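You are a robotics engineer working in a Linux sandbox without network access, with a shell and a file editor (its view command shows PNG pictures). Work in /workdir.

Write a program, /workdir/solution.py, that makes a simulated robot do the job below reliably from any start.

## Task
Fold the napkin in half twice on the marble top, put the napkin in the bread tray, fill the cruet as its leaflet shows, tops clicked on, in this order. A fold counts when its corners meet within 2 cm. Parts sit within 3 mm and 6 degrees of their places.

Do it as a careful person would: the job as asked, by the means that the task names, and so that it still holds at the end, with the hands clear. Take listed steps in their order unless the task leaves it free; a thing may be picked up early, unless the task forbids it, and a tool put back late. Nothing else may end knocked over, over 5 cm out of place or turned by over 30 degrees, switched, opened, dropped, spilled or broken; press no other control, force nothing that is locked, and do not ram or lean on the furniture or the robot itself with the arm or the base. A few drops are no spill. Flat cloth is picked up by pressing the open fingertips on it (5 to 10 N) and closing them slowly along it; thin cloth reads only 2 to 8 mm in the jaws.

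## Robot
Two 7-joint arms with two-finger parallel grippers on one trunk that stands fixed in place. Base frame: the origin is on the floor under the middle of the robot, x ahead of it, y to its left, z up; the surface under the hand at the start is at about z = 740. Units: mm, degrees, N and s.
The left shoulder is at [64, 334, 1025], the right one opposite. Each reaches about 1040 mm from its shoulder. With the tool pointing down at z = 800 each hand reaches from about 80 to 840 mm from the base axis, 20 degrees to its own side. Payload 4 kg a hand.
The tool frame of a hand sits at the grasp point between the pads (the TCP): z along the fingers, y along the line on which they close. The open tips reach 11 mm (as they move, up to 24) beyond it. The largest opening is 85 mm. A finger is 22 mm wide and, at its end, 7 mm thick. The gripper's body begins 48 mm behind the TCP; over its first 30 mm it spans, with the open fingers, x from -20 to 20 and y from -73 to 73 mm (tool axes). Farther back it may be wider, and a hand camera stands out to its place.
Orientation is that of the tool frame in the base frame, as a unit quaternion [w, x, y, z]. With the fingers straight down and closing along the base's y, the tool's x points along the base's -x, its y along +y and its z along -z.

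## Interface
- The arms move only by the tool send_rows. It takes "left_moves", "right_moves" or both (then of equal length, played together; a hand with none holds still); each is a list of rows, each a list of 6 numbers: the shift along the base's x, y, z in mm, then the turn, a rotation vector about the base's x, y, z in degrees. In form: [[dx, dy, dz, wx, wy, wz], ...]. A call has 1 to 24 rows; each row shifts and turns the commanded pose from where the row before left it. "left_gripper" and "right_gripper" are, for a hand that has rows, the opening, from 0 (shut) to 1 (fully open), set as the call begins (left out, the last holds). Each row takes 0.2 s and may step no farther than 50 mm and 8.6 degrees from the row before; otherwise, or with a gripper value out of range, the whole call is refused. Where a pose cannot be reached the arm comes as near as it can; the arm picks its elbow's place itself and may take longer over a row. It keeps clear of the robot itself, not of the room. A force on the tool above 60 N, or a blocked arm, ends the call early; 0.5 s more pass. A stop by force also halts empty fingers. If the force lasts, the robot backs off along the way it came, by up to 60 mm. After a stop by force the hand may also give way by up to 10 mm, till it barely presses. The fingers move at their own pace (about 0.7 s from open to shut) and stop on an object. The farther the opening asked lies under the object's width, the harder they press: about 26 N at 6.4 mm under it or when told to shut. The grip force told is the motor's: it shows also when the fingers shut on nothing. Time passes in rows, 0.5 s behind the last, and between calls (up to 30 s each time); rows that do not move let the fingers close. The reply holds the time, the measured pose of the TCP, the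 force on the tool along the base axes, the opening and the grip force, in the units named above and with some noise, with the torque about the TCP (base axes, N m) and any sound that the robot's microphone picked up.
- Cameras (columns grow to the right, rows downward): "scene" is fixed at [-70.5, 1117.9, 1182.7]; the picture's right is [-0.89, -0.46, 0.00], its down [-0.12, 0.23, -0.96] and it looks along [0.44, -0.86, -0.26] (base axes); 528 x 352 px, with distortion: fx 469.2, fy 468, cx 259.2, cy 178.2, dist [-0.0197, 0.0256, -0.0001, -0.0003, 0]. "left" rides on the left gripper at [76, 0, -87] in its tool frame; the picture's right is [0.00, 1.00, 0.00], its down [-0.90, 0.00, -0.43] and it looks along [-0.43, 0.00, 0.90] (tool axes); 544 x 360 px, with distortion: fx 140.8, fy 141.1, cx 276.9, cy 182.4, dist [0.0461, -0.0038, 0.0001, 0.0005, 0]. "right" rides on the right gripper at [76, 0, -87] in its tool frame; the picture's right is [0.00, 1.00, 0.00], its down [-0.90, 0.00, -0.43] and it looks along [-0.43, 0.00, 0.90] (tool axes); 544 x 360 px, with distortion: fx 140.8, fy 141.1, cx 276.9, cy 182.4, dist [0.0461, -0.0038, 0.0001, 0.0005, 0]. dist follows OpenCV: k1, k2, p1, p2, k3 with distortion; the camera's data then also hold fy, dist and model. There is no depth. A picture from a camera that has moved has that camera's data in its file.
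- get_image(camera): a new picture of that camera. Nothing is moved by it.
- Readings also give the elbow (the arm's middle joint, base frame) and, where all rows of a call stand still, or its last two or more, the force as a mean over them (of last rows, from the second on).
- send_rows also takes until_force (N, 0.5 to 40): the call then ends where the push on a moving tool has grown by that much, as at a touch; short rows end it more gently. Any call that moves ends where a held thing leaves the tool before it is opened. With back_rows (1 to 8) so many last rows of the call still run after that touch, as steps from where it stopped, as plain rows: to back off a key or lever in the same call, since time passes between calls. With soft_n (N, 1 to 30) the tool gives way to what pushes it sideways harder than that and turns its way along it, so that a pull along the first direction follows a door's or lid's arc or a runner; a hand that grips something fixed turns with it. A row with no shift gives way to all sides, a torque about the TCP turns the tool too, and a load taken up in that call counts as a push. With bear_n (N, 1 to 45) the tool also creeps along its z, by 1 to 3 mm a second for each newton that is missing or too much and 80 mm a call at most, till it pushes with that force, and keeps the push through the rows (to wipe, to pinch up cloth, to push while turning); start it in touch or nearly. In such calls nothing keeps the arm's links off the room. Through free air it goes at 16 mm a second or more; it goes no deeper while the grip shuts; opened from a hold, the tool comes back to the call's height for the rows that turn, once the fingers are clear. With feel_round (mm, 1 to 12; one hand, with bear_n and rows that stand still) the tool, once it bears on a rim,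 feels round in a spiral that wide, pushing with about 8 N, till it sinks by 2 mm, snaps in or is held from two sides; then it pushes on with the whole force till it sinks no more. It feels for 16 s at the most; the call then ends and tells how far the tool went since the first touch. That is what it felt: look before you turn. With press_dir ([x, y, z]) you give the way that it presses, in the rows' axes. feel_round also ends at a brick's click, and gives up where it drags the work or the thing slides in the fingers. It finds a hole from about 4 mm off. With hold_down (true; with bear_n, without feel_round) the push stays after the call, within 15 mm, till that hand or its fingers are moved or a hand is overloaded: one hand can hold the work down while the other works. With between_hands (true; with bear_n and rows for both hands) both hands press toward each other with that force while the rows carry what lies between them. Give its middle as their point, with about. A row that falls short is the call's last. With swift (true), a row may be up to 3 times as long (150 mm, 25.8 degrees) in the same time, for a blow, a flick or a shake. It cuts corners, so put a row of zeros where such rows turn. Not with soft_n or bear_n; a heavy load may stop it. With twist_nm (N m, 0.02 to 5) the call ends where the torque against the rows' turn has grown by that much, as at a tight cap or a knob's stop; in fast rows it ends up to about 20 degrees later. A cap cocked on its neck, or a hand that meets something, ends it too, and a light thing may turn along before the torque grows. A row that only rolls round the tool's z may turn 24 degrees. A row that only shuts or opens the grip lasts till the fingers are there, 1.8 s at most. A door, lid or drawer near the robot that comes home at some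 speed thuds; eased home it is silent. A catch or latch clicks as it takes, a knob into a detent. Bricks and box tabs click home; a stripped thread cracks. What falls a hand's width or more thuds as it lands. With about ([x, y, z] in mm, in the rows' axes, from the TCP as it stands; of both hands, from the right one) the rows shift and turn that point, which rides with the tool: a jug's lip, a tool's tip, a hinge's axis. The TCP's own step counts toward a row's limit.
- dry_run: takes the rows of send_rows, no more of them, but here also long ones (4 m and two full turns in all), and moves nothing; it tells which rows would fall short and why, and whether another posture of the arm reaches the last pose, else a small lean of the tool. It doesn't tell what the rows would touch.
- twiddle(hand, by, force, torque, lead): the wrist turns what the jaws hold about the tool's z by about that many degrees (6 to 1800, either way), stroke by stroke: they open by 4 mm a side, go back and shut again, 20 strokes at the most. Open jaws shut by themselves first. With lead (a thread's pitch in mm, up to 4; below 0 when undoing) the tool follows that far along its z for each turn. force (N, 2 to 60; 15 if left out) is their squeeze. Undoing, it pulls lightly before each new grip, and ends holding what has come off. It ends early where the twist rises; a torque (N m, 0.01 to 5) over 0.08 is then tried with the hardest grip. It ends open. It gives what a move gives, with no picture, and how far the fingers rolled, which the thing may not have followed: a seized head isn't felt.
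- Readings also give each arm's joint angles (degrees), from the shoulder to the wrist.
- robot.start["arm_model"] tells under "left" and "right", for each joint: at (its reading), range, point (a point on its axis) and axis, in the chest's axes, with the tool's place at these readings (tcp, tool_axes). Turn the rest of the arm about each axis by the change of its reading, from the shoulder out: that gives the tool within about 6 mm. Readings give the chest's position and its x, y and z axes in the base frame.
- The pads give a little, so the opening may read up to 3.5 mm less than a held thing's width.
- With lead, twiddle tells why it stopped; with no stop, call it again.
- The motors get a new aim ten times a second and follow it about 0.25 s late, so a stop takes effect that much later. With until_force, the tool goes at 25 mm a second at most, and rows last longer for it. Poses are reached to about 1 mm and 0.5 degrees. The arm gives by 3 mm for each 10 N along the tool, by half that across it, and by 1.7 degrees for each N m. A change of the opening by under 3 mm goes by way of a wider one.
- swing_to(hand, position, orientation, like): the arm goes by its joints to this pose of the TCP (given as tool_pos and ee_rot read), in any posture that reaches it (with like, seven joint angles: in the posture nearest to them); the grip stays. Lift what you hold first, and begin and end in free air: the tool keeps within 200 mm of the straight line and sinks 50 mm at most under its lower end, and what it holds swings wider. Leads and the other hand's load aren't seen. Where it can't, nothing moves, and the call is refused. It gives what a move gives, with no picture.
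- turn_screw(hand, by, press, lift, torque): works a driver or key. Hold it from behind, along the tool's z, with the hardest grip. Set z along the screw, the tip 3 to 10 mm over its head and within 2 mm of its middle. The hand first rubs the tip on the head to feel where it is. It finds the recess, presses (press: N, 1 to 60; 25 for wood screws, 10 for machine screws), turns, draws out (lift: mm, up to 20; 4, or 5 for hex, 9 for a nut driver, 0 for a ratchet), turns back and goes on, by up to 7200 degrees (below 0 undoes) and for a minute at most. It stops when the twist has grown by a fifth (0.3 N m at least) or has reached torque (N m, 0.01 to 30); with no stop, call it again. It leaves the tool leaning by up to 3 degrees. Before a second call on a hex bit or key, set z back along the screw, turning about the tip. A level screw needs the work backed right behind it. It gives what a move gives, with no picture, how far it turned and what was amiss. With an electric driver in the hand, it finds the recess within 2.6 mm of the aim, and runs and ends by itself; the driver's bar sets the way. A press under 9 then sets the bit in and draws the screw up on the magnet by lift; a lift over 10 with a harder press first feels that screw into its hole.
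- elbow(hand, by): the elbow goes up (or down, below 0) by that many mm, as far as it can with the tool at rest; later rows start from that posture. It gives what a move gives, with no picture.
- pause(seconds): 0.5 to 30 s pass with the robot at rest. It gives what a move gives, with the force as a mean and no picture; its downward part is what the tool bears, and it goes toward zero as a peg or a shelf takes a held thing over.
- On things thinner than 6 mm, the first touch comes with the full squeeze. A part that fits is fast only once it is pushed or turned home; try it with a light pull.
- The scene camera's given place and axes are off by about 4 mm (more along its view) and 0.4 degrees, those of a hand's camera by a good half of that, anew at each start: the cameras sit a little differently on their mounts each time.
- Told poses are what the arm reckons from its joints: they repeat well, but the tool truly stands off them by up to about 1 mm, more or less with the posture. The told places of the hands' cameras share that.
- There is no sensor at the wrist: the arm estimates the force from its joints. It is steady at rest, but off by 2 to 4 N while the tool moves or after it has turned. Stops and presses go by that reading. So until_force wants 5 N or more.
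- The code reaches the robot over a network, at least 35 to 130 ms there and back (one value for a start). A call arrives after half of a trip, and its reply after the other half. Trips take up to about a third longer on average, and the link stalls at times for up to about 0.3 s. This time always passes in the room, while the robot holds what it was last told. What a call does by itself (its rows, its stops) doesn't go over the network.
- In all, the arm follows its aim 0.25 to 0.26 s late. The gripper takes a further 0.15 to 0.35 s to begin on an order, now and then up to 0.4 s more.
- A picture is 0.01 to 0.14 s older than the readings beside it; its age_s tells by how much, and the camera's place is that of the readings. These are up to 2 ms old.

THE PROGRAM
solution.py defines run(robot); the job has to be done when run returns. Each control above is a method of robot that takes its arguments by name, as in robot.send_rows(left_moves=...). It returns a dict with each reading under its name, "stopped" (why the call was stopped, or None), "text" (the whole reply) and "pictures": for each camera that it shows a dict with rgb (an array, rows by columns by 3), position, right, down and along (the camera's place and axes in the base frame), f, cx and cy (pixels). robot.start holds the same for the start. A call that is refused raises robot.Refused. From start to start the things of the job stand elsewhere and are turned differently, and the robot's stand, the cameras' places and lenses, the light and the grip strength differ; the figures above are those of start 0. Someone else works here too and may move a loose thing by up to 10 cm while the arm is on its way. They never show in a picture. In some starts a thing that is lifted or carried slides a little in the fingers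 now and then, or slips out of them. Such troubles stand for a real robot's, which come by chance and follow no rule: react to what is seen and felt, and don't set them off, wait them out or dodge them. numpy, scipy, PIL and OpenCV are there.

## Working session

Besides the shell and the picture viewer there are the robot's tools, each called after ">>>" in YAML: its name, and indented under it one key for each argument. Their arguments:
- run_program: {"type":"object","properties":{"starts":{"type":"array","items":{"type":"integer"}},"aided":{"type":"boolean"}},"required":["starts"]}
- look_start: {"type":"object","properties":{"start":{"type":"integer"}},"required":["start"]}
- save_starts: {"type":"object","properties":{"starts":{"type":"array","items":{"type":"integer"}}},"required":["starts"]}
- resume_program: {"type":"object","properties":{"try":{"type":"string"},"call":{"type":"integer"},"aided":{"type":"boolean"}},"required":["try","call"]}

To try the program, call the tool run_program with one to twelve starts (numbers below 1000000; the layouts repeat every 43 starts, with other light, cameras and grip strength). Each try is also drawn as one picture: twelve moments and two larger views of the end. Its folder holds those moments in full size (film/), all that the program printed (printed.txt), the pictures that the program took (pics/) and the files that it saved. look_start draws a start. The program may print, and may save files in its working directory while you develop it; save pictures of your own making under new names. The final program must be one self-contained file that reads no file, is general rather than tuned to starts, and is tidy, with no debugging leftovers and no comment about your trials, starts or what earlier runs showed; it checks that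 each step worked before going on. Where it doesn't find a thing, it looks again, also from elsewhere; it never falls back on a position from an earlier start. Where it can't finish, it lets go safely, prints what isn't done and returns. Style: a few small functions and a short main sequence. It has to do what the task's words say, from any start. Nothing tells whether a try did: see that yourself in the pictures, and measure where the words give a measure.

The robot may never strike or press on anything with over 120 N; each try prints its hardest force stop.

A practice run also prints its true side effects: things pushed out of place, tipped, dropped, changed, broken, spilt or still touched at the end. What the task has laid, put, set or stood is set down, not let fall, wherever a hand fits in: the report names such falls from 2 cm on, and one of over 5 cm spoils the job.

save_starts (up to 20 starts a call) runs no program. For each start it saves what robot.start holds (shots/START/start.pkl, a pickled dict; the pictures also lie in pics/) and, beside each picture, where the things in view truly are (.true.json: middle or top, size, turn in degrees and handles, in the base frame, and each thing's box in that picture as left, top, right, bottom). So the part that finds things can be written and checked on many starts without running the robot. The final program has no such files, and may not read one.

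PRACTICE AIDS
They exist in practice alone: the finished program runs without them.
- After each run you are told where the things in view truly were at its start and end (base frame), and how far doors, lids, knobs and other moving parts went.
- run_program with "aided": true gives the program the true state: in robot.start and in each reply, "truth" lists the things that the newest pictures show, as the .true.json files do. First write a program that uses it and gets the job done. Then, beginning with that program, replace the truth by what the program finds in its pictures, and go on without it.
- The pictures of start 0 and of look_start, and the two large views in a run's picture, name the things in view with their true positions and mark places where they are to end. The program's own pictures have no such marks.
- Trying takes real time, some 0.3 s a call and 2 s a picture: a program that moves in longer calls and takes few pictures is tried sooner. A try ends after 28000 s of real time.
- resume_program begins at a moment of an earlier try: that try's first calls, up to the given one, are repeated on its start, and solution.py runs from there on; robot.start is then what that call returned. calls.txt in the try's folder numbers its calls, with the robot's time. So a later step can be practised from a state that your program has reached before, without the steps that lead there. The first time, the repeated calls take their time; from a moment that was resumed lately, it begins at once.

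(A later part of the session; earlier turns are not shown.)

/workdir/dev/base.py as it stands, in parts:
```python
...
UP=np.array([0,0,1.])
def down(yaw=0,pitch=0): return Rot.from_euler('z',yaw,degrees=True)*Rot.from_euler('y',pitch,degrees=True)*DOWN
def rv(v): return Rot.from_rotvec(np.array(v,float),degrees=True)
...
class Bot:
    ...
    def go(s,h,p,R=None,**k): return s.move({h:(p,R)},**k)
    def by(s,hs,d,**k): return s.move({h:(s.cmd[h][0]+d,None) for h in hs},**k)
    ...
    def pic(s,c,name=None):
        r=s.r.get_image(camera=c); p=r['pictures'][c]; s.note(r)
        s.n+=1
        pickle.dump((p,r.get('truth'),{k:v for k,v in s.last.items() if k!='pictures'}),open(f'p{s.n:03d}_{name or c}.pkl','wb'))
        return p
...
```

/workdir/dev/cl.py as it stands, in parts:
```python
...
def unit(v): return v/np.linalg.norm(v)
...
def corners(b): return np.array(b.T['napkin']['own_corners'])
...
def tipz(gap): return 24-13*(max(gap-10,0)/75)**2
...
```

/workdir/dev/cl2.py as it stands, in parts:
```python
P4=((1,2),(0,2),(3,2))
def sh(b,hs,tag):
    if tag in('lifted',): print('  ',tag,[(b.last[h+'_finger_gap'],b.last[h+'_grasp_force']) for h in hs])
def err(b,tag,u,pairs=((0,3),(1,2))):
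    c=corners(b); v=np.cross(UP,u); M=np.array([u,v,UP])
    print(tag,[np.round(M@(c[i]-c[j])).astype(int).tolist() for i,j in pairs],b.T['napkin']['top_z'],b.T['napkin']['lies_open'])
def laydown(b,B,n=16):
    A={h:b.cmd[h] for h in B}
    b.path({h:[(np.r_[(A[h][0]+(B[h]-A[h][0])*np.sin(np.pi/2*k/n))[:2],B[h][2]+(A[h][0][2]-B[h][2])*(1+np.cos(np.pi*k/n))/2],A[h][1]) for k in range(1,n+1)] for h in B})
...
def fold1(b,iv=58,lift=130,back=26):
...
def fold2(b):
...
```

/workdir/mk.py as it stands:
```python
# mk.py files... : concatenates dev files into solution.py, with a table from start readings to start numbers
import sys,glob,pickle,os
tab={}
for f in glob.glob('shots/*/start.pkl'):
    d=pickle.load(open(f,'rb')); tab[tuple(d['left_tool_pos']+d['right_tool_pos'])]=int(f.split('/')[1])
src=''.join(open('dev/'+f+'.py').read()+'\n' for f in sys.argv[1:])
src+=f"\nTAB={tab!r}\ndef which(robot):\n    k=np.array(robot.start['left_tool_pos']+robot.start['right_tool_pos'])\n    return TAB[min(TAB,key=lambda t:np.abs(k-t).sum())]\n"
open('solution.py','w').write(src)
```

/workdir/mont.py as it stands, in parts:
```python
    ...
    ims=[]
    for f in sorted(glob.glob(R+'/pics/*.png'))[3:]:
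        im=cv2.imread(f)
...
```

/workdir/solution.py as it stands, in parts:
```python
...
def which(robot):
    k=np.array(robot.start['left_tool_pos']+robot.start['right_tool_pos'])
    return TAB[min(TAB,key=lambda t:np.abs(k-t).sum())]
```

>>> run_program:
  starts: [4,47,90,133,176,219,262,305]
  aided: true

```text
start 4: the program ran to its end; ended at 119 s after 54 calls; force stops 0; side effects: none; picture: runs/017_start4/film.png
truly, at the start (base frame, mm): napkin middle [571.0, 44.0, 741.0], its own corners [[408.0, 170.0, 741.0], [437.0, -112.0, 741.0], [734.0, -90.0, 741.0], [703.0, 206.0, 741.0]], 100% lying open; marble top top [643.0, -15.0, 740.0], turned -90.0 degrees; tray top [591.0, 344.0, 745.0], turned -78.0 degrees; cruet stand middle [644.0, -218.0, 751.0], turned -98.0 degrees; oil bottle middle [688.0, -409.0, 791.0], turned -66.0 degrees; salt shaker middle [442.0, -238.0, 775.0], turned 155.0 degrees; chilli pot middle [503.0, -306.0, 767.0], turned -88.0 degrees; cheese pot middle [520.0, -192.0, 767.0], turned 4.0 degrees; bottle cap middle [530.0, -428.0, 748.0], turned -21.0 degrees; shaker top middle [364.0, -60.0, 749.0], turned -80.0 degrees; chilli pot lid middle [423.0, -424.0, 747.0], turned -40.0 degrees; cheese pot lid middle [613.0, -369.0, 747.0], turned 175.0 degrees; bread tray middle [591.0, 344.0, 757.0], turned -78.0 degrees
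truly, at the end (base frame, mm): napkin middle [596.0, 355.0, 755.0], its own corners [[654.0, 435.0, 770.0], [638.0, 430.0, 754.0], [638.0, 429.0, 746.0], [644.0, 438.0, 769.0]], 23% lying open; marble top top [643.0, -15.0, 740.0], turned -90.0 degrees; tray top [591.0, 344.0, 745.0], turned -78.0 degrees; cruet stand middle [644.0, -218.0, 751.0], turned -98.0 degrees; oil bottle middle [688.0, -409.0, 791.0], turned -66.0 degrees; salt shaker middle [442.0, -238.0, 775.0], turned 155.0 degrees; chilli pot middle [503.0, -306.0, 767.0], turned -88.0 degrees; cheese pot middle [520.0, -192.0, 767.0], turned 4.0 degrees; bottle cap middle [530.0, -428.0, 748.0], turned -21.0 degrees; shaker top middle [364.0, -60.0, 749.0], turned -80.0 degrees; chilli pot lid middle [423.0, -424.0, 747.0], turned -40.0 degrees; cheese pot lid middle [613.0, -369.0, 747.0], turned 175.0 degrees; bread tray middle [591.0, 344.0, 757.0], turned -78.0 degrees; label middle [588.0, 548.0, 816.0], turned -90.0 degrees; label feeder middle [641.0, 548.0, 777.0], turned -90.0 degrees; mailer right inner wall middle [455.0, 624.0, 741.0], turned to 0.0 degrees (shut 90.0, open 0.0)
truly, parts that move: mailer right inner wall turns from 90 (shut) to 0 (open) degrees: 0 at the start, 0 to 0 on the way, 0 at the end
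64 20 736 rim 0
fold1 [[3, -2, 0], [0, 3, 1]] 753.0 0.51
fold2 4.3 [[-2, 4, 1], [1, -3, 2], [3, 4, 3]] 758.0 0.27
   lifted [(3.6, 34.8)]
[[ 19.7   1.2  -3.6]
 [  9.7   0.8 -19.6]
 [ 18.3   1.3 -21.6]
 [  9.1   1.6   8.4]]
hang [[-5, 7, 2], [2, 0, 19], [-6, 7, 30]] 1003.0 0.14
laid [[-2, -2, 8], [5, 8, 25], [0, 1, 33]] 784.0 0.21
done [[0, 1, 8], [17, 4, 24], [7, 8, 23]] 777.0 0.23
SPREAD 29

start 47: the program ran to its end; ended at 123 s after 54 calls; force stops 0; side effects: none; picture: runs/017_start47/film.png
truly, at the start (base frame, mm): napkin middle [571.0, 44.0, 741.0], its own corners [[408.0, 170.0, 741.0], [437.0, -112.0, 741.0], [734.0, -90.0, 741.0], [703.0, 206.0, 741.0]], 100% lying open; marble top top [643.0, -15.0, 740.0], turned -90.0 degrees; tray top [591.0, 344.0, 745.0], turned -78.0 degrees; cruet stand middle [644.0, -218.0, 751.0], turned -98.0 degrees; oil bottle middle [688.0, -409.0, 791.0], turned -66.0 degrees; salt shaker middle [442.0, -238.0, 775.0], turned 155.0 degrees; chilli pot middle [503.0, -306.0, 767.0], turned -88.0 degrees; cheese pot middle [520.0, -192.0, 767.0], turned 4.0 degrees; bottle cap middle [530.0, -428.0, 748.0], turned -21.0 degrees; shaker top middle [364.0, -60.0, 749.0], turned -80.0 degrees; chilli pot lid middle [423.0, -424.0, 747.0], turned -40.0 degrees; cheese pot lid middle [613.0, -369.0, 747.0], turned 175.0 degrees; bread tray middle [591.0, 344.0, 757.0], turned -78.0 degrees; cruet leaflet middle [851.0, -196.0, 873.0], turned -87.0 degrees
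truly, at the end (base frame, mm): napkin middle [600.0, 354.0, 754.0], its own corners [[650.0, 441.0, 750.0], [647.0, 431.0, 749.0], [642.0, 438.0, 753.0], [646.0, 437.0, 761.0]], 23% lying open; marble top top [643.0, -15.0, 740.0], turned -90.0 degrees; tray top [591.0, 344.0, 745.0], turned -78.0 degrees; cruet stand middle [644.0, -218.0, 751.0], turned -98.0 degrees; oil bottle middle [688.0, -409.0, 791.0], turned -66.0 degrees; salt shaker middle [442.0, -238.0, 775.0], turned 155.0 degrees; chilli pot middle [503.0, -306.0, 767.0], turned -88.0 degrees; cheese pot middle [520.0, -192.0, 767.0], turned 4.0 degrees; bottle cap middle [530.0, -428.0, 748.0], turned -21.0 degrees; shaker top middle [364.0, -60.0, 749.0], turned -80.0 degrees; chilli pot lid middle [423.0, -424.0, 747.0], turned -40.0 degrees; cheese pot lid middle [613.0, -369.0, 747.0], turned 175.0 degrees; bread tray middle [591.0, 344.0, 757.0], turned -78.0 degrees; label middle [588.0, 548.0, 816.0], turned -90.0 degrees; label feeder middle [641.0, 548.0, 777.0], turned -90.0 degrees; mailer right inner wall middle [455.0, 624.0, 741.0], turned to 0.0 degrees (shut 90.0, open 0.0)
truly, parts that move: mailer right inner wall turns from 90 (shut) to 0 (open) degrees: 0 at the start, 0 to 0 on the way, 0 at the end
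56 15 736 rim 0
fold1 [[5, -2, 0], [-1, 0, 5]] 754.0 0.51
fold2 4.7 [[-1, 3, 1], [1, -1, 2], [5, 6, 3]] 757.0 0.27
   lifted [(3.9, 21.6)]
[[ 17.5   0.2 -22.7]
 [ 12.4  -1.4 -21.7]
 [ 14.1   1.2 -17.7]
 [ 11.9   0.7 -12.7]]
hang [[-3, -2, -4], [1, -3, -5], [-3, 1, 5]] 988.0 0.13
laid [[4, -3, -9], [4, 5, -8], [-1, -2, 2]] 776.0 0.22
done [[4, -7, -4], [8, 2, -3], [4, -1, 8]] 773.0 0.23
SPREAD 13

start 90: the program ran to its end; ended at 119 s after 54 calls; force stops 0; side effects: none; picture: runs/017_start90/film.png
truly, at the start (base frame, mm): napkin middle [571.0, 44.0, 741.0], its own corners [[408.0, 170.0, 741.0], [437.0, -112.0, 741.0], [734.0, -90.0, 741.0], [703.0, 206.0, 741.0]], 100% lying open; marble top top [643.0, -15.0, 740.0], turned -90.0 degrees; tray top [591.0, 344.0, 745.0], turned -78.0 degrees; cruet stand middle [644.0, -218.0, 751.0], turned -98.0 degrees; oil bottle middle [688.0, -409.0, 791.0], turned -66.0 degrees; salt shaker middle [442.0, -238.0, 775.0], turned 155.0 degrees; chilli pot middle [503.0, -306.0, 767.0], turned -88.0 degrees; cheese pot middle [520.0, -192.0, 767.0], turned 4.0 degrees; bottle cap middle [530.0, -428.0, 748.0], turned -21.0 degrees; shaker top middle [364.0, -60.0, 749.0], turned -80.0 degrees; chilli pot lid middle [423.0, -424.0, 747.0], turned -40.0 degrees; cheese pot lid middle [613.0, -369.0, 747.0], turned 175.0 degrees; bread tray middle [591.0, 344.0, 757.0], turned -78.0 degrees; cruet leaflet middle [851.0, -196.0, 873.0], turned -87.0 degrees
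truly, at the end (base frame, mm): napkin middle [599.0, 346.0, 755.0], its own corners [[647.0, 433.0, 753.0], [653.0, 422.0, 755.0], [643.0, 430.0, 748.0], [650.0, 431.0, 763.0]], 20% lying open; marble top top [643.0, -15.0, 740.0], turned -90.0 degrees; tray top [591.0, 344.0, 745.0], turned -78.0 degrees; cruet stand middle [644.0, -218.0, 751.0], turned -98.0 degrees; oil bottle middle [688.0, -409.0, 791.0], turned -66.0 degrees; salt shaker middle [442.0, -238.0, 775.0], turned 155.0 degrees; chilli pot middle [503.0, -306.0, 767.0], turned -88.0 degrees; cheese pot middle [520.0, -192.0, 767.0], turned 4.0 degrees; bottle cap middle [530.0, -428.0, 748.0], turned -21.0 degrees; shaker top middle [364.0, -60.0, 749.0], turned -80.0 degrees; chilli pot lid middle [423.0, -424.0, 747.0], turned -40.0 degrees; cheese pot lid middle [613.0, -369.0, 747.0], turned 175.0 degrees; bread tray middle [591.0, 344.0, 757.0], turned -78.0 degrees; label middle [588.0, 548.0, 816.0], turned -90.0 degrees; label feeder middle [641.0, 548.0, 777.0], turned -90.0 degrees; mailer right inner wall middle [455.0, 624.0, 741.0], turned to 0.0 degrees (shut 90.0, open 0.0)
truly, parts that move: mailer right inner wall turns from 90 (shut) to 0 (open) degrees: 0 at the start, 0 to 0 on the way, 0 at the end
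80 26 736 rim 0
fold1 [[4, -2, 0], [-1, 2, 6]] 752.0 0.51
fold2 3.3 [[0, 2, 1], [0, -5, 3], [1, 0, 5]] 758.0 0.26
   lifted [(3.7, 35.9)]
[[ 21.5   1.5  -8.4]
 [ 16.2  -1.4  -4.4]
 [ 20.    0.3 -17.4]
 [ 18.7   1.8   1.6]]
hang [[-4, 1, 13], [2, 0, 9], [0, 2, 19]] 1002.0 0.13
laid [[0, -4, 10], [-1, 0, 8], [-2, -2, 16]] 786.0 0.17
done [[9, -9, 7], [4, 3, 5], [7, 0, 15]] 776.0 0.2
SPREAD 16

start 133: the program ran to its end; ended at 111 s after 54 calls; force stops 0; side effects: none; picture: runs/017_start133/film.png
truly, at the start (base frame, mm): napkin middle [571.0, 44.0, 741.0], its own corners [[408.0, 170.0, 741.0], [437.0, -112.0, 741.0], [734.0, -90.0, 741.0], [703.0, 206.0, 741.0]], 100% lying open; marble top top [643.0, -15.0, 740.0], turned -90.0 degrees; tray top [591.0, 344.0, 745.0], turned -78.0 degrees; cruet stand middle [644.0, -218.0, 751.0], turned -98.0 degrees; oil bottle middle [688.0, -409.0, 791.0], turned -66.0 degrees; salt shaker middle [442.0, -238.0, 775.0], turned 155.0 degrees; chilli pot middle [503.0, -306.0, 767.0], turned -88.0 degrees; cheese pot middle [520.0, -192.0, 767.0], turned 4.0 degrees; bottle cap middle [530.0, -428.0, 748.0], turned -21.0 degrees; shaker top middle [364.0, -60.0, 749.0], turned -80.0 degrees; chilli pot lid middle [423.0, -424.0, 747.0], turned -40.0 degrees; cheese pot lid middle [613.0, -369.0, 747.0], turned 175.0 degrees; bread tray middle [591.0, 344.0, 757.0], turned -78.0 degrees
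truly, at the end (base frame, mm): napkin middle [596.0, 352.0, 756.0], its own corners [[631.0, 444.0, 768.0], [623.0, 427.0, 759.0], [641.0, 430.0, 751.0], [629.0, 434.0, 784.0]], 22% lying open; marble top top [643.0, -15.0, 740.0], turned -90.0 degrees; tray top [591.0, 345.0, 745.0], turned -78.0 degrees; cruet stand middle [644.0, -218.0, 751.0], turned -98.0 degrees; oil bottle middle [688.0, -409.0, 791.0], turned -66.0 degrees; salt shaker middle [442.0, -238.0, 775.0], turned 155.0 degrees; chilli pot middle [503.0, -306.0, 767.0], turned -88.0 degrees; cheese pot middle [520.0, -192.0, 767.0], turned 4.0 degrees; bottle cap middle [530.0, -428.0, 748.0], turned -21.0 degrees; shaker top middle [364.0, -60.0, 749.0], turned -80.0 degrees; chilli pot lid middle [423.0, -424.0, 747.0], turned -40.0 degrees; cheese pot lid middle [613.0, -369.0, 747.0], turned 175.0 degrees; bread tray middle [591.0, 345.0, 757.0], turned -78.0 degrees; label middle [588.0, 548.0, 816.0], turned -90.0 degrees; label feeder middle [641.0, 548.0, 777.0], turned -90.0 degrees; mailer right inner wall middle [455.0, 624.0, 741.0], turned to 0.0 degrees (shut 90.0, open 0.0)
truly, parts that move: mailer right inner wall turns from 90 (shut) to 0 (open) degrees: 0 at the start, 0 to 0 on the way, 0 at the end
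85 32 736 rim 0
fold1 [[10, -4, 0], [6, 22, 11]] 756.0 0.49
fold2 5.3 [[6, 16, 11], [8, 3, 11], [-1, 6, 13]] 765.0 0.26
   lifted [(4.1, 10.4)]
[[ 25.2   9.2   2.8]
 [  9.5   0.3  -5.2]
 [ 26.8   3.1 -19.2]
 [  5.6  -1.   19.8]]
hang [[-15, 10, 13], [3, 5, 21], [-19, 12, 39]] 1012.0 0.12
laid [[-10, -14, 14], [-6, 4, 21], [-11, -17, 40]] 794.0 0.2
done [[-18, 1, 8], [-7, 16, 17], [-11, 6, 33]] 787.0 0.22
SPREAD 35

start 176: the program ran to its end; ended at 117 s after 51 calls; force stops 0; side effects: none; picture: runs/017_start176/film.png
truly, at the start (base frame, mm): napkin middle [571.0, 44.0, 741.0], its own corners [[408.0, 170.0, 741.0], [437.0, -112.0, 741.0], [734.0, -90.0, 741.0], [703.0, 206.0, 741.0]], 100% lying open; marble top top [643.0, -15.0, 740.0], turned -90.0 degrees; tray top [591.0, 344.0, 745.0], turned -78.0 degrees; cruet stand middle [644.0, -218.0, 751.0], turned -98.0 degrees; oil bottle middle [688.0, -409.0, 791.0], turned -66.0 degrees; salt shaker middle [442.0, -238.0, 775.0], turned 155.0 degrees; chilli pot middle [503.0, -306.0, 767.0], turned -88.0 degrees; cheese pot middle [520.0, -192.0, 767.0], turned 4.0 degrees; bottle cap middle [530.0, -428.0, 748.0], turned -21.0 degrees; shaker top middle [364.0, -60.0, 749.0], turned -80.0 degrees; chilli pot lid middle [423.0, -424.0, 747.0], turned -40.0 degrees; cheese pot lid middle [613.0, -369.0, 747.0], turned 175.0 degrees; bread tray middle [591.0, 344.0, 757.0], turned -78.0 degrees; cruet leaflet middle [851.0, -196.0, 873.0], turned -87.0 degrees; label middle [588.0, 548.0, 816.0], turned -90.0 degrees
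truly, at the end (base frame, mm): napkin middle [592.0, 362.0, 757.0], its own corners [[658.0, 431.0, 750.0], [649.0, 426.0, 748.0], [648.0, 430.0, 748.0], [651.0, 437.0, 768.0]], 20% lying open; marble top top [643.0, -15.0, 740.0], turned -90.0 degrees; tray top [591.0, 344.0, 745.0], turned -78.0 degrees; cruet stand middle [644.0, -218.0, 751.0], turned -98.0 degrees; oil bottle middle [688.0, -409.0, 791.0], turned -66.0 degrees; salt shaker middle [442.0, -238.0, 775.0], turned 155.0 degrees; chilli pot middle [503.0, -306.0, 767.0], turned -88.0 degrees; cheese pot middle [520.0, -192.0, 767.0], turned 4.0 degrees; bottle cap middle [530.0, -428.0, 748.0], turned -21.0 degrees; shaker top middle [364.0, -60.0, 749.0], turned -80.0 degrees; chilli pot lid middle [423.0, -424.0, 747.0], turned -40.0 degrees; cheese pot lid middle [613.0, -369.0, 747.0], turned 175.0 degrees; bread tray middle [591.0, 344.0, 757.0], turned -78.0 degrees; label middle [588.0, 548.0, 816.0], turned -90.0 degrees; label feeder middle [641.0, 548.0, 777.0], turned -90.0 degrees; mailer right inner wall middle [455.0, 624.0, 741.0], turned to 0.0 degrees (shut 90.0, open 0.0)
truly, parts that move: mailer right inner wall turns from 90 (shut) to 0 (open) degrees: 0 at the start, 0 to 0 on the way, 0 at the end
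64 20 736 in 0
fold1 [[3, -2, 0], [-1, 2, 1]] 753.0 0.51
fold2 3.5 [[-2, 2, 1], [-4, -8, 2], [-13, -7, 3]] 758.0 0.26
   lifted [(3.5, 43.9)]
[[ 16.8   0.1  -8. ]
 [ 13.2  -0.1 -18. ]
 [ 16.2   0.9 -19. ]
 [  8.2  -0.3  -4. ]]
hang [[-4, 2, 1], [0, -1, 11], [-7, 6, 15]] 999.0 0.12
laid [[-1, -4, 1], [1, -1, 11], [-4, -7, 15]] 792.0 0.18
done [[1, -4, 0], [10, 0, 2], [4, 7, 20]] 784.0 0.2
SPREAD 22

start 219: the program ran to its end; ended at 121 s after 54 calls; force stops 0; side effects: none; picture: runs/017_start219/film.png
truly, at the start (base frame, mm): napkin middle [571.0, 44.0, 741.0], its own corners [[408.0, 170.0, 741.0], [437.0, -112.0, 741.0], [734.0, -90.0, 741.0], [703.0, 206.0, 741.0]], 100% lying open; marble top top [643.0, -15.0, 740.0], turned -90.0 degrees; tray top [591.0, 344.0, 745.0], turned -78.0 degrees; cruet stand middle [644.0, -218.0, 751.0], turned -98.0 degrees; oil bottle middle [688.0, -409.0, 791.0], turned -66.0 degrees; salt shaker middle [442.0, -238.0, 775.0], turned 155.0 degrees; chilli pot middle [503.0, -306.0, 767.0], turned -88.0 degrees; cheese pot middle [520.0, -192.0, 767.0], turned 4.0 degrees; bottle cap middle [530.0, -428.0, 748.0], turned -21.0 degrees; shaker top middle [364.0, -60.0, 749.0], turned -80.0 degrees; chilli pot lid middle [423.0, -424.0, 747.0], turned -40.0 degrees; cheese pot lid middle [613.0, -369.0, 747.0], turned 175.0 degrees; bread tray middle [591.0, 344.0, 757.0], turned -78.0 degrees; label middle [588.0, 548.0, 816.0], turned -90.0 degrees
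truly, at the end (base frame, mm): napkin middle [605.0, 352.0, 755.0], its own corners [[645.0, 432.0, 748.0], [637.0, 426.0, 752.0], [648.0, 427.0, 746.0], [636.0, 444.0, 752.0]], 22% lying open; marble top top [643.0, -15.0, 740.0], turned -90.0 degrees; tray top [591.0, 344.0, 745.0], turned -78.0 degrees; cruet stand middle [644.0, -218.0, 751.0], turned -98.0 degrees; oil bottle middle [688.0, -409.0, 791.0], turned -66.0 degrees; salt shaker middle [442.0, -238.0, 775.0], turned 155.0 degrees; chilli pot middle [503.0, -306.0, 767.0], turned -88.0 degrees; cheese pot middle [520.0, -192.0, 767.0], turned 4.0 degrees; bottle cap middle [530.0, -428.0, 748.0], turned -21.0 degrees; shaker top middle [364.0, -60.0, 749.0], turned -80.0 degrees; cheese pot lid middle [613.0, -369.0, 747.0], turned 175.0 degrees; bread tray middle [591.0, 344.0, 757.0], turned -78.0 degrees; label middle [588.0, 548.0, 816.0], turned -90.0 degrees; label feeder middle [641.0, 548.0, 777.0], turned -90.0 degrees; mailer right inner wall middle [455.0, 624.0, 741.0], turned to 0.0 degrees (shut 90.0, open 0.0); mailer right wall top middle [455.0, 657.0, 741.0], turned to 0.0 degrees (shut 90.0, open 0.0)
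truly, parts that move: mailer right inner wall turns from 90 (shut) to 0 (open) degrees: 0 at the start, 0 to 0 on the way, 0 at the end; mailer right wall top turns from 90 (shut) to 0 (open) degrees: 0 at the start, 0 to 0 on the way, 0 at the end
80 26 736 rim 25
fold1 [[4, -3, 0], [-1, 4, 1]] 752.0 0.51
fold2 2.7 [[-1, 4, 1], [2, -4, 2], [6, 4, 8]] 761.0 0.26
   lifted [(3.9, 44.0)]
[[ 22.   -0.2 -17.8]
 [ 15.8   1.2 -16.8]
 [ 22.2   1.2 -24.8]
 [ 18.6   0.9  -3.8]]
hang [[-5, 4, 8], [-1, -1, 7], [-3, 2, 21]] 1000.0 0.14
laid [[-4, -5, 8], [1, -1, 7], [-2, -4, 20]] 790.0 0.18
done [[-11, 0, 6], [-2, 5, 2], [-10, 18, 6]] 776.0 0.22
SPREAD 21

start 262: the program ran to its end; ended at 118 s after 54 calls; force stops 0; side effects: none; picture: runs/017_start262/film.png
truly, at the start (base frame, mm): napkin middle [571.0, 44.0, 741.0], its own corners [[408.0, 170.0, 741.0], [437.0, -112.0, 741.0], [734.0, -90.0, 741.0], [703.0, 206.0, 741.0]], 100% lying open; marble top top [643.0, -15.0, 740.0], turned -90.0 degrees; tray top [591.0, 344.0, 745.0], turned -78.0 degrees; cruet stand middle [644.0, -218.0, 751.0], turned -98.0 degrees; oil bottle middle [688.0, -409.0, 791.0], turned -66.0 degrees; salt shaker middle [442.0, -238.0, 775.0], turned 155.0 degrees; chilli pot middle [503.0, -306.0, 767.0], turned -88.0 degrees; cheese pot middle [520.0, -192.0, 767.0], turned 4.0 degrees; bottle cap middle [530.0, -428.0, 748.0], turned -21.0 degrees; shaker top middle [364.0, -60.0, 749.0], turned -80.0 degrees; chilli pot lid middle [423.0, -424.0, 747.0], turned -40.0 degrees; cheese pot lid middle [613.0, -369.0, 747.0], turned 175.0 degrees; bread tray middle [591.0, 344.0, 757.0], turned -78.0 degrees; cruet leaflet middle [851.0, -196.0, 873.0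], turned -87.0 degrees
truly, at the end (base frame, mm): napkin middle [593.0, 325.0, 761.0], its own corners [[641.0, 437.0, 750.0], [637.0, 425.0, 753.0], [500.0, 265.0, 741.0], [641.0, 434.0, 763.0]], 26% lying open; marble top top [643.0, -15.0, 740.0], turned -90.0 degrees; tray top [591.0, 344.0, 745.0], turned -78.0 degrees; cruet stand middle [644.0, -218.0, 751.0], turned -98.0 degrees; oil bottle middle [688.0, -409.0, 791.0], turned -66.0 degrees; salt shaker middle [442.0, -238.0, 775.0], turned 155.0 degrees; chilli pot middle [503.0, -306.0, 767.0], turned -88.0 degrees; cheese pot middle [520.0, -192.0, 767.0], turned 4.0 degrees; bottle cap middle [530.0, -428.0, 748.0], turned -21.0 degrees; shaker top middle [364.0, -60.0, 749.0], turned -80.0 degrees; chilli pot lid middle [423.0, -424.0, 747.0], turned -40.0 degrees; cheese pot lid middle [613.0, -369.0, 747.0], turned 175.0 degrees; bread tray middle [591.0, 344.0, 757.0], turned -78.0 degrees; label middle [588.0, 548.0, 816.0], turned -90.0 degrees; label feeder middle [641.0, 548.0, 777.0], turned -90.0 degrees; mailer right inner wall middle [455.0, 624.0, 741.0], turned to 0.0 degrees (shut 90.0, open 0.0)
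truly, parts that move: mailer right inner wall turns from 90 (shut) to 0 (open) degrees: 0 at the start, 0 to 0 on the way, 0 at the end
50 10 736 rim 0
fold1 [[4, -3, 0], [1, 1, 2]] 754.0 0.51
fold2 3.5 [[-1, 2, 1], [4, -3, 3], [2, 1, 4]] 758.0 0.27
   lifted [(2.0, 27.4)]
[[  8.3   0.  -24.1]
 [ -0.9   0.3 -22.1]
 [  5.7   1.7 -40.1]
 [  1.9   0.   -7.1]]
hang [[-74, 7, 228], [-67, 1, 227], [-73, 6, 245]] 993.0 0.13
laid [[155, 141, 11], [164, 150, 10], [157, 142, 28]] 806.0 0.26
done [[154, 144, 12], [159, 155, 9], [159, 152, 22]] 804.0 0.26
SPREAD 222

start 305: the program ran to its end; ended at 117 s after 54 calls; force stops 0; side effects: none; picture: runs/017_start305/film.png
truly, at the start (base frame, mm): napkin middle [571.0, 44.0, 741.0], its own corners [[408.0, 170.0, 741.0], [437.0, -112.0, 741.0], [734.0, -90.0, 741.0], [703.0, 206.0, 741.0]], 100% lying open; marble top top [643.0, -15.0, 740.0], turned -90.0 degrees; tray top [591.0, 344.0, 745.0], turned -78.0 degrees; cruet stand middle [644.0, -218.0, 751.0], turned -98.0 degrees; oil bottle middle [688.0, -409.0, 791.0], turned -66.0 degrees; salt shaker middle [442.0, -238.0, 775.0], turned 155.0 degrees; chilli pot middle [503.0, -306.0, 767.0], turned -88.0 degrees; cheese pot middle [520.0, -192.0, 767.0], turned 4.0 degrees; bottle cap middle [530.0, -428.0, 748.0], turned -21.0 degrees; shaker top middle [364.0, -60.0, 749.0], turned -80.0 degrees; chilli pot lid middle [423.0, -424.0, 747.0], turned -40.0 degrees; cheese pot lid middle [613.0, -369.0, 747.0], turned 175.0 degrees; cruet leaflet middle [851.0, -196.0, 873.0], turned -87.0 degrees; bread tray middle [591.0, 344.0, 757.0], turned -78.0 degrees
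truly, at the end (base frame, mm): napkin middle [599.0, 352.0, 754.0], its own corners [[647.0, 443.0, 754.0], [649.0, 425.0, 748.0], [641.0, 429.0, 746.0], [648.0, 442.0, 759.0]], 24% lying open; marble top top [643.0, -15.0, 740.0], turned -90.0 degrees; tray top [591.0, 344.0, 745.0], turned -78.0 degrees; cruet stand middle [644.0, -218.0, 751.0], turned -98.0 degrees; oil bottle middle [688.0, -409.0, 791.0], turned -66.0 degrees; salt shaker middle [442.0, -238.0, 775.0], turned 155.0 degrees; chilli pot middle [503.0, -306.0, 767.0], turned -88.0 degrees; cheese pot middle [520.0, -192.0, 767.0], turned 4.0 degrees; bottle cap middle [530.0, -428.0, 748.0], turned -21.0 degrees; shaker top middle [364.0, -60.0, 749.0], turned -80.0 degrees; chilli pot lid middle [423.0, -424.0, 747.0], turned -40.0 degrees; cheese pot lid middle [613.0, -369.0, 747.0], turned 175.0 degrees; bread tray middle [591.0, 344.0, 757.0], turned -78.0 degrees; label middle [588.0, 548.0, 816.0], turned -90.0 degrees; label feeder middle [641.0, 548.0, 777.0], turned -90.0 degrees; mailer right inner wall middle [455.0, 624.0, 741.0], turned to 0.0 degrees (shut 90.0, open 0.0)
truly, parts that move: mailer right inner wall turns from 90 (shut) to 0 (open) degrees: 0 at the start, 0 to 0 on the way, 0 at the end
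70 20 733 rim 25
fold1 [[4, -2, 0], [-1, 2, 1]] 752.0 0.51
fold2 4.8 [[-1, 3, 1], [1, -3, 2], [3, 3, 2]] 758.0 0.26
   lifted [(3.3, 28.8)]
[[  5.6  -0.4   7.9]
 [  5.8   1.   -9.1]
 [ 10.8   1.1 -25.1]
 [  2.1  -0.7   9.9]]
hang [[-3, 4, 15], [-4, 3, 33], [-7, 6, 34]] 999.0 0.11
laid [[-3, -4, 16], [-4, -6, 35], [-4, -8, 35]] 786.0 0.2
done [[7, -5, 2], [8, 13, 8], [9, 12, 13]] 773.0 0.24
SPREAD 20
```

```bash
cd /workdir; cat > m2.py <<'EOF'
# m2.py nruns k [scale] [cols]: k-th picture from the end of each of the newest runs, labelled
import sys,glob,cv2,numpy as np
n=int(sys.argv[1]); ks=[int(k) for k in sys.argv[2].split(',')]; sc=float(sys.argv[3]) if len(sys.argv)>3 else 1; nc=int(sys.argv[4]) if len(sys.argv)>4 else 4
ims=[]
for R in sorted(glob.glob('runs/*'))[-n:]:
  for k in ks:
    f=sorted(glob.glob(R+'/pics/*.png'))[k]; im=cv2.resize(cv2.imread(f),(544,360))[30:270,142:412]
    im=np.clip(255*(im/np.percentile(im,99))**0.8,0,255).astype(np.uint8); im=cv2.resize(im,None,fx=sc,fy=sc,interpolation=cv2.INTER_CUBIC)
    cv2.putText(im,R.split('start')[1],(3,16),0,.6,(0,0,255),2); ims.append(im)
ims+=[ims[0]*0]*(-len(ims)%nc)
cv2.imwrite('v/a.png',np.vstack([np.hstack(ims[i:i+nc]) for i in range(0,len(ims),nc)]))
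EOF
python3 m2.py 8 -1 1.4
```

```text
(no output)
```

View /workdir/v/a.png

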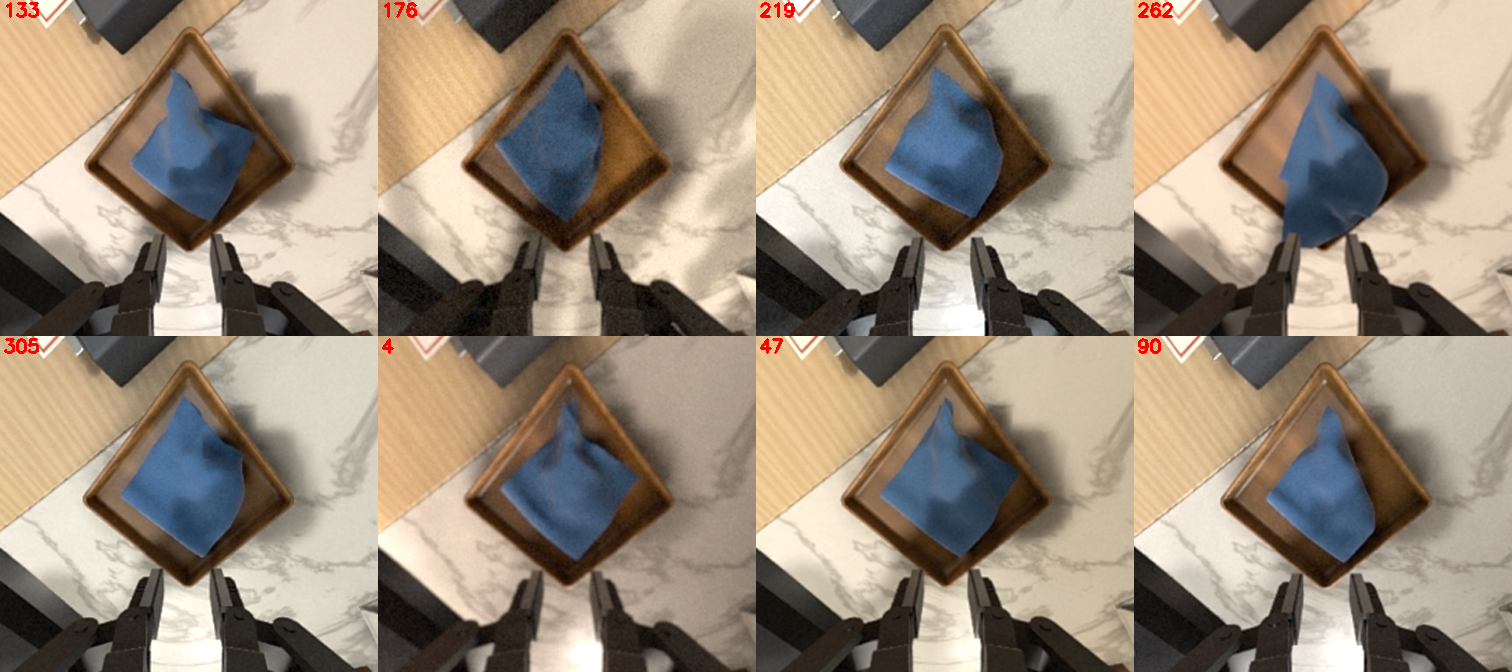

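```bash
cd /workdir; cat > dev/e8.py <<'EOF'
def spread(b):
    c=corners(b); return int(max(np.linalg.norm(p-q) for p in c for q in c))
def run(robot):
    b=Bot(robot); L=['left']; s=which(robot); h='left'
    gap,inn,z,H,D={4:(64,18,736,80,150),47:(64,18,736,120,150),90:(64,18,736,240,230),133:(56,13,736,80,200),176:(76,24,736,100,150),219:(64,18,736,240,0)}[s]; print(gap,inn,z,H,D)
    fold1(b); u,v,a=fold2(b)
    K=np.array(b.T['napkin']['corners']); n=unit(v-u); e=K[np.argmax(K@n)]; yaw=a-45
    b.go('left',np.r_[e[:2],860],down(yaw)); p=(e-inn*n)[:2]
    b.go(h,np.r_[p,790],grip=gap/85); b.go(h,np.r_[p,760+tipz(gap)],n=2)
    for g in np.linspace(gap,0,5):
        b.go(h,np.r_[p,z+tipz(g)],n=3,grip=g/85)
    b.by(L,20*UP,n=3,grip=0); sh(b,L,'lifted'); b.by(L,(H-40)*UP,step=15); err(b,'up',u,P4)
    T=b.T['tray']; ta=(T['yaw']-a+45)%90-45-90; n=rv([0,0,ta]).apply(n); tc=np.array(T['top']); r=105-inn; R=down(yaw+ta)
    if D==0:
        b.go(h,np.r_[(tc-r*n)[:2],b.cmd[h][0][2]],R,step=20); b.go(h,np.r_[(tc-r*n)[:2],745+24+r+85],step=15)
        laydown(b,{h:tc+r*n+28*UP})
    else:
        b.go(h,np.r_[(tc-D*n)[:2],b.cmd[h][0][2]],R,step=12)
        if H>200: b.go(h,np.r_[(tc-D*n)[:2],740+24+r+85],step=15)
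        b.go(h,np.r_[(tc-100*n)[:2],830],step=12); err(b,'rim',u,P4); b.go(h,np.r_[(tc+(r-20)*n)[:2],800],step=12); b.go(h,tc+r*n+28*UP,R,step=10)
    err(b,'laid',u,P4)
    b.by(L,[0,0,0],n=3,grip=30/85); b.by(L,[0,0,60],n=3); b.go(h,tc+200*UP+40*n); b.pic('left'); err(b,'done',u,P4); print('SPREAD',spread(b))
EOF
python3 mk.py base cl cl2 e8
```

```text
(no output)
```

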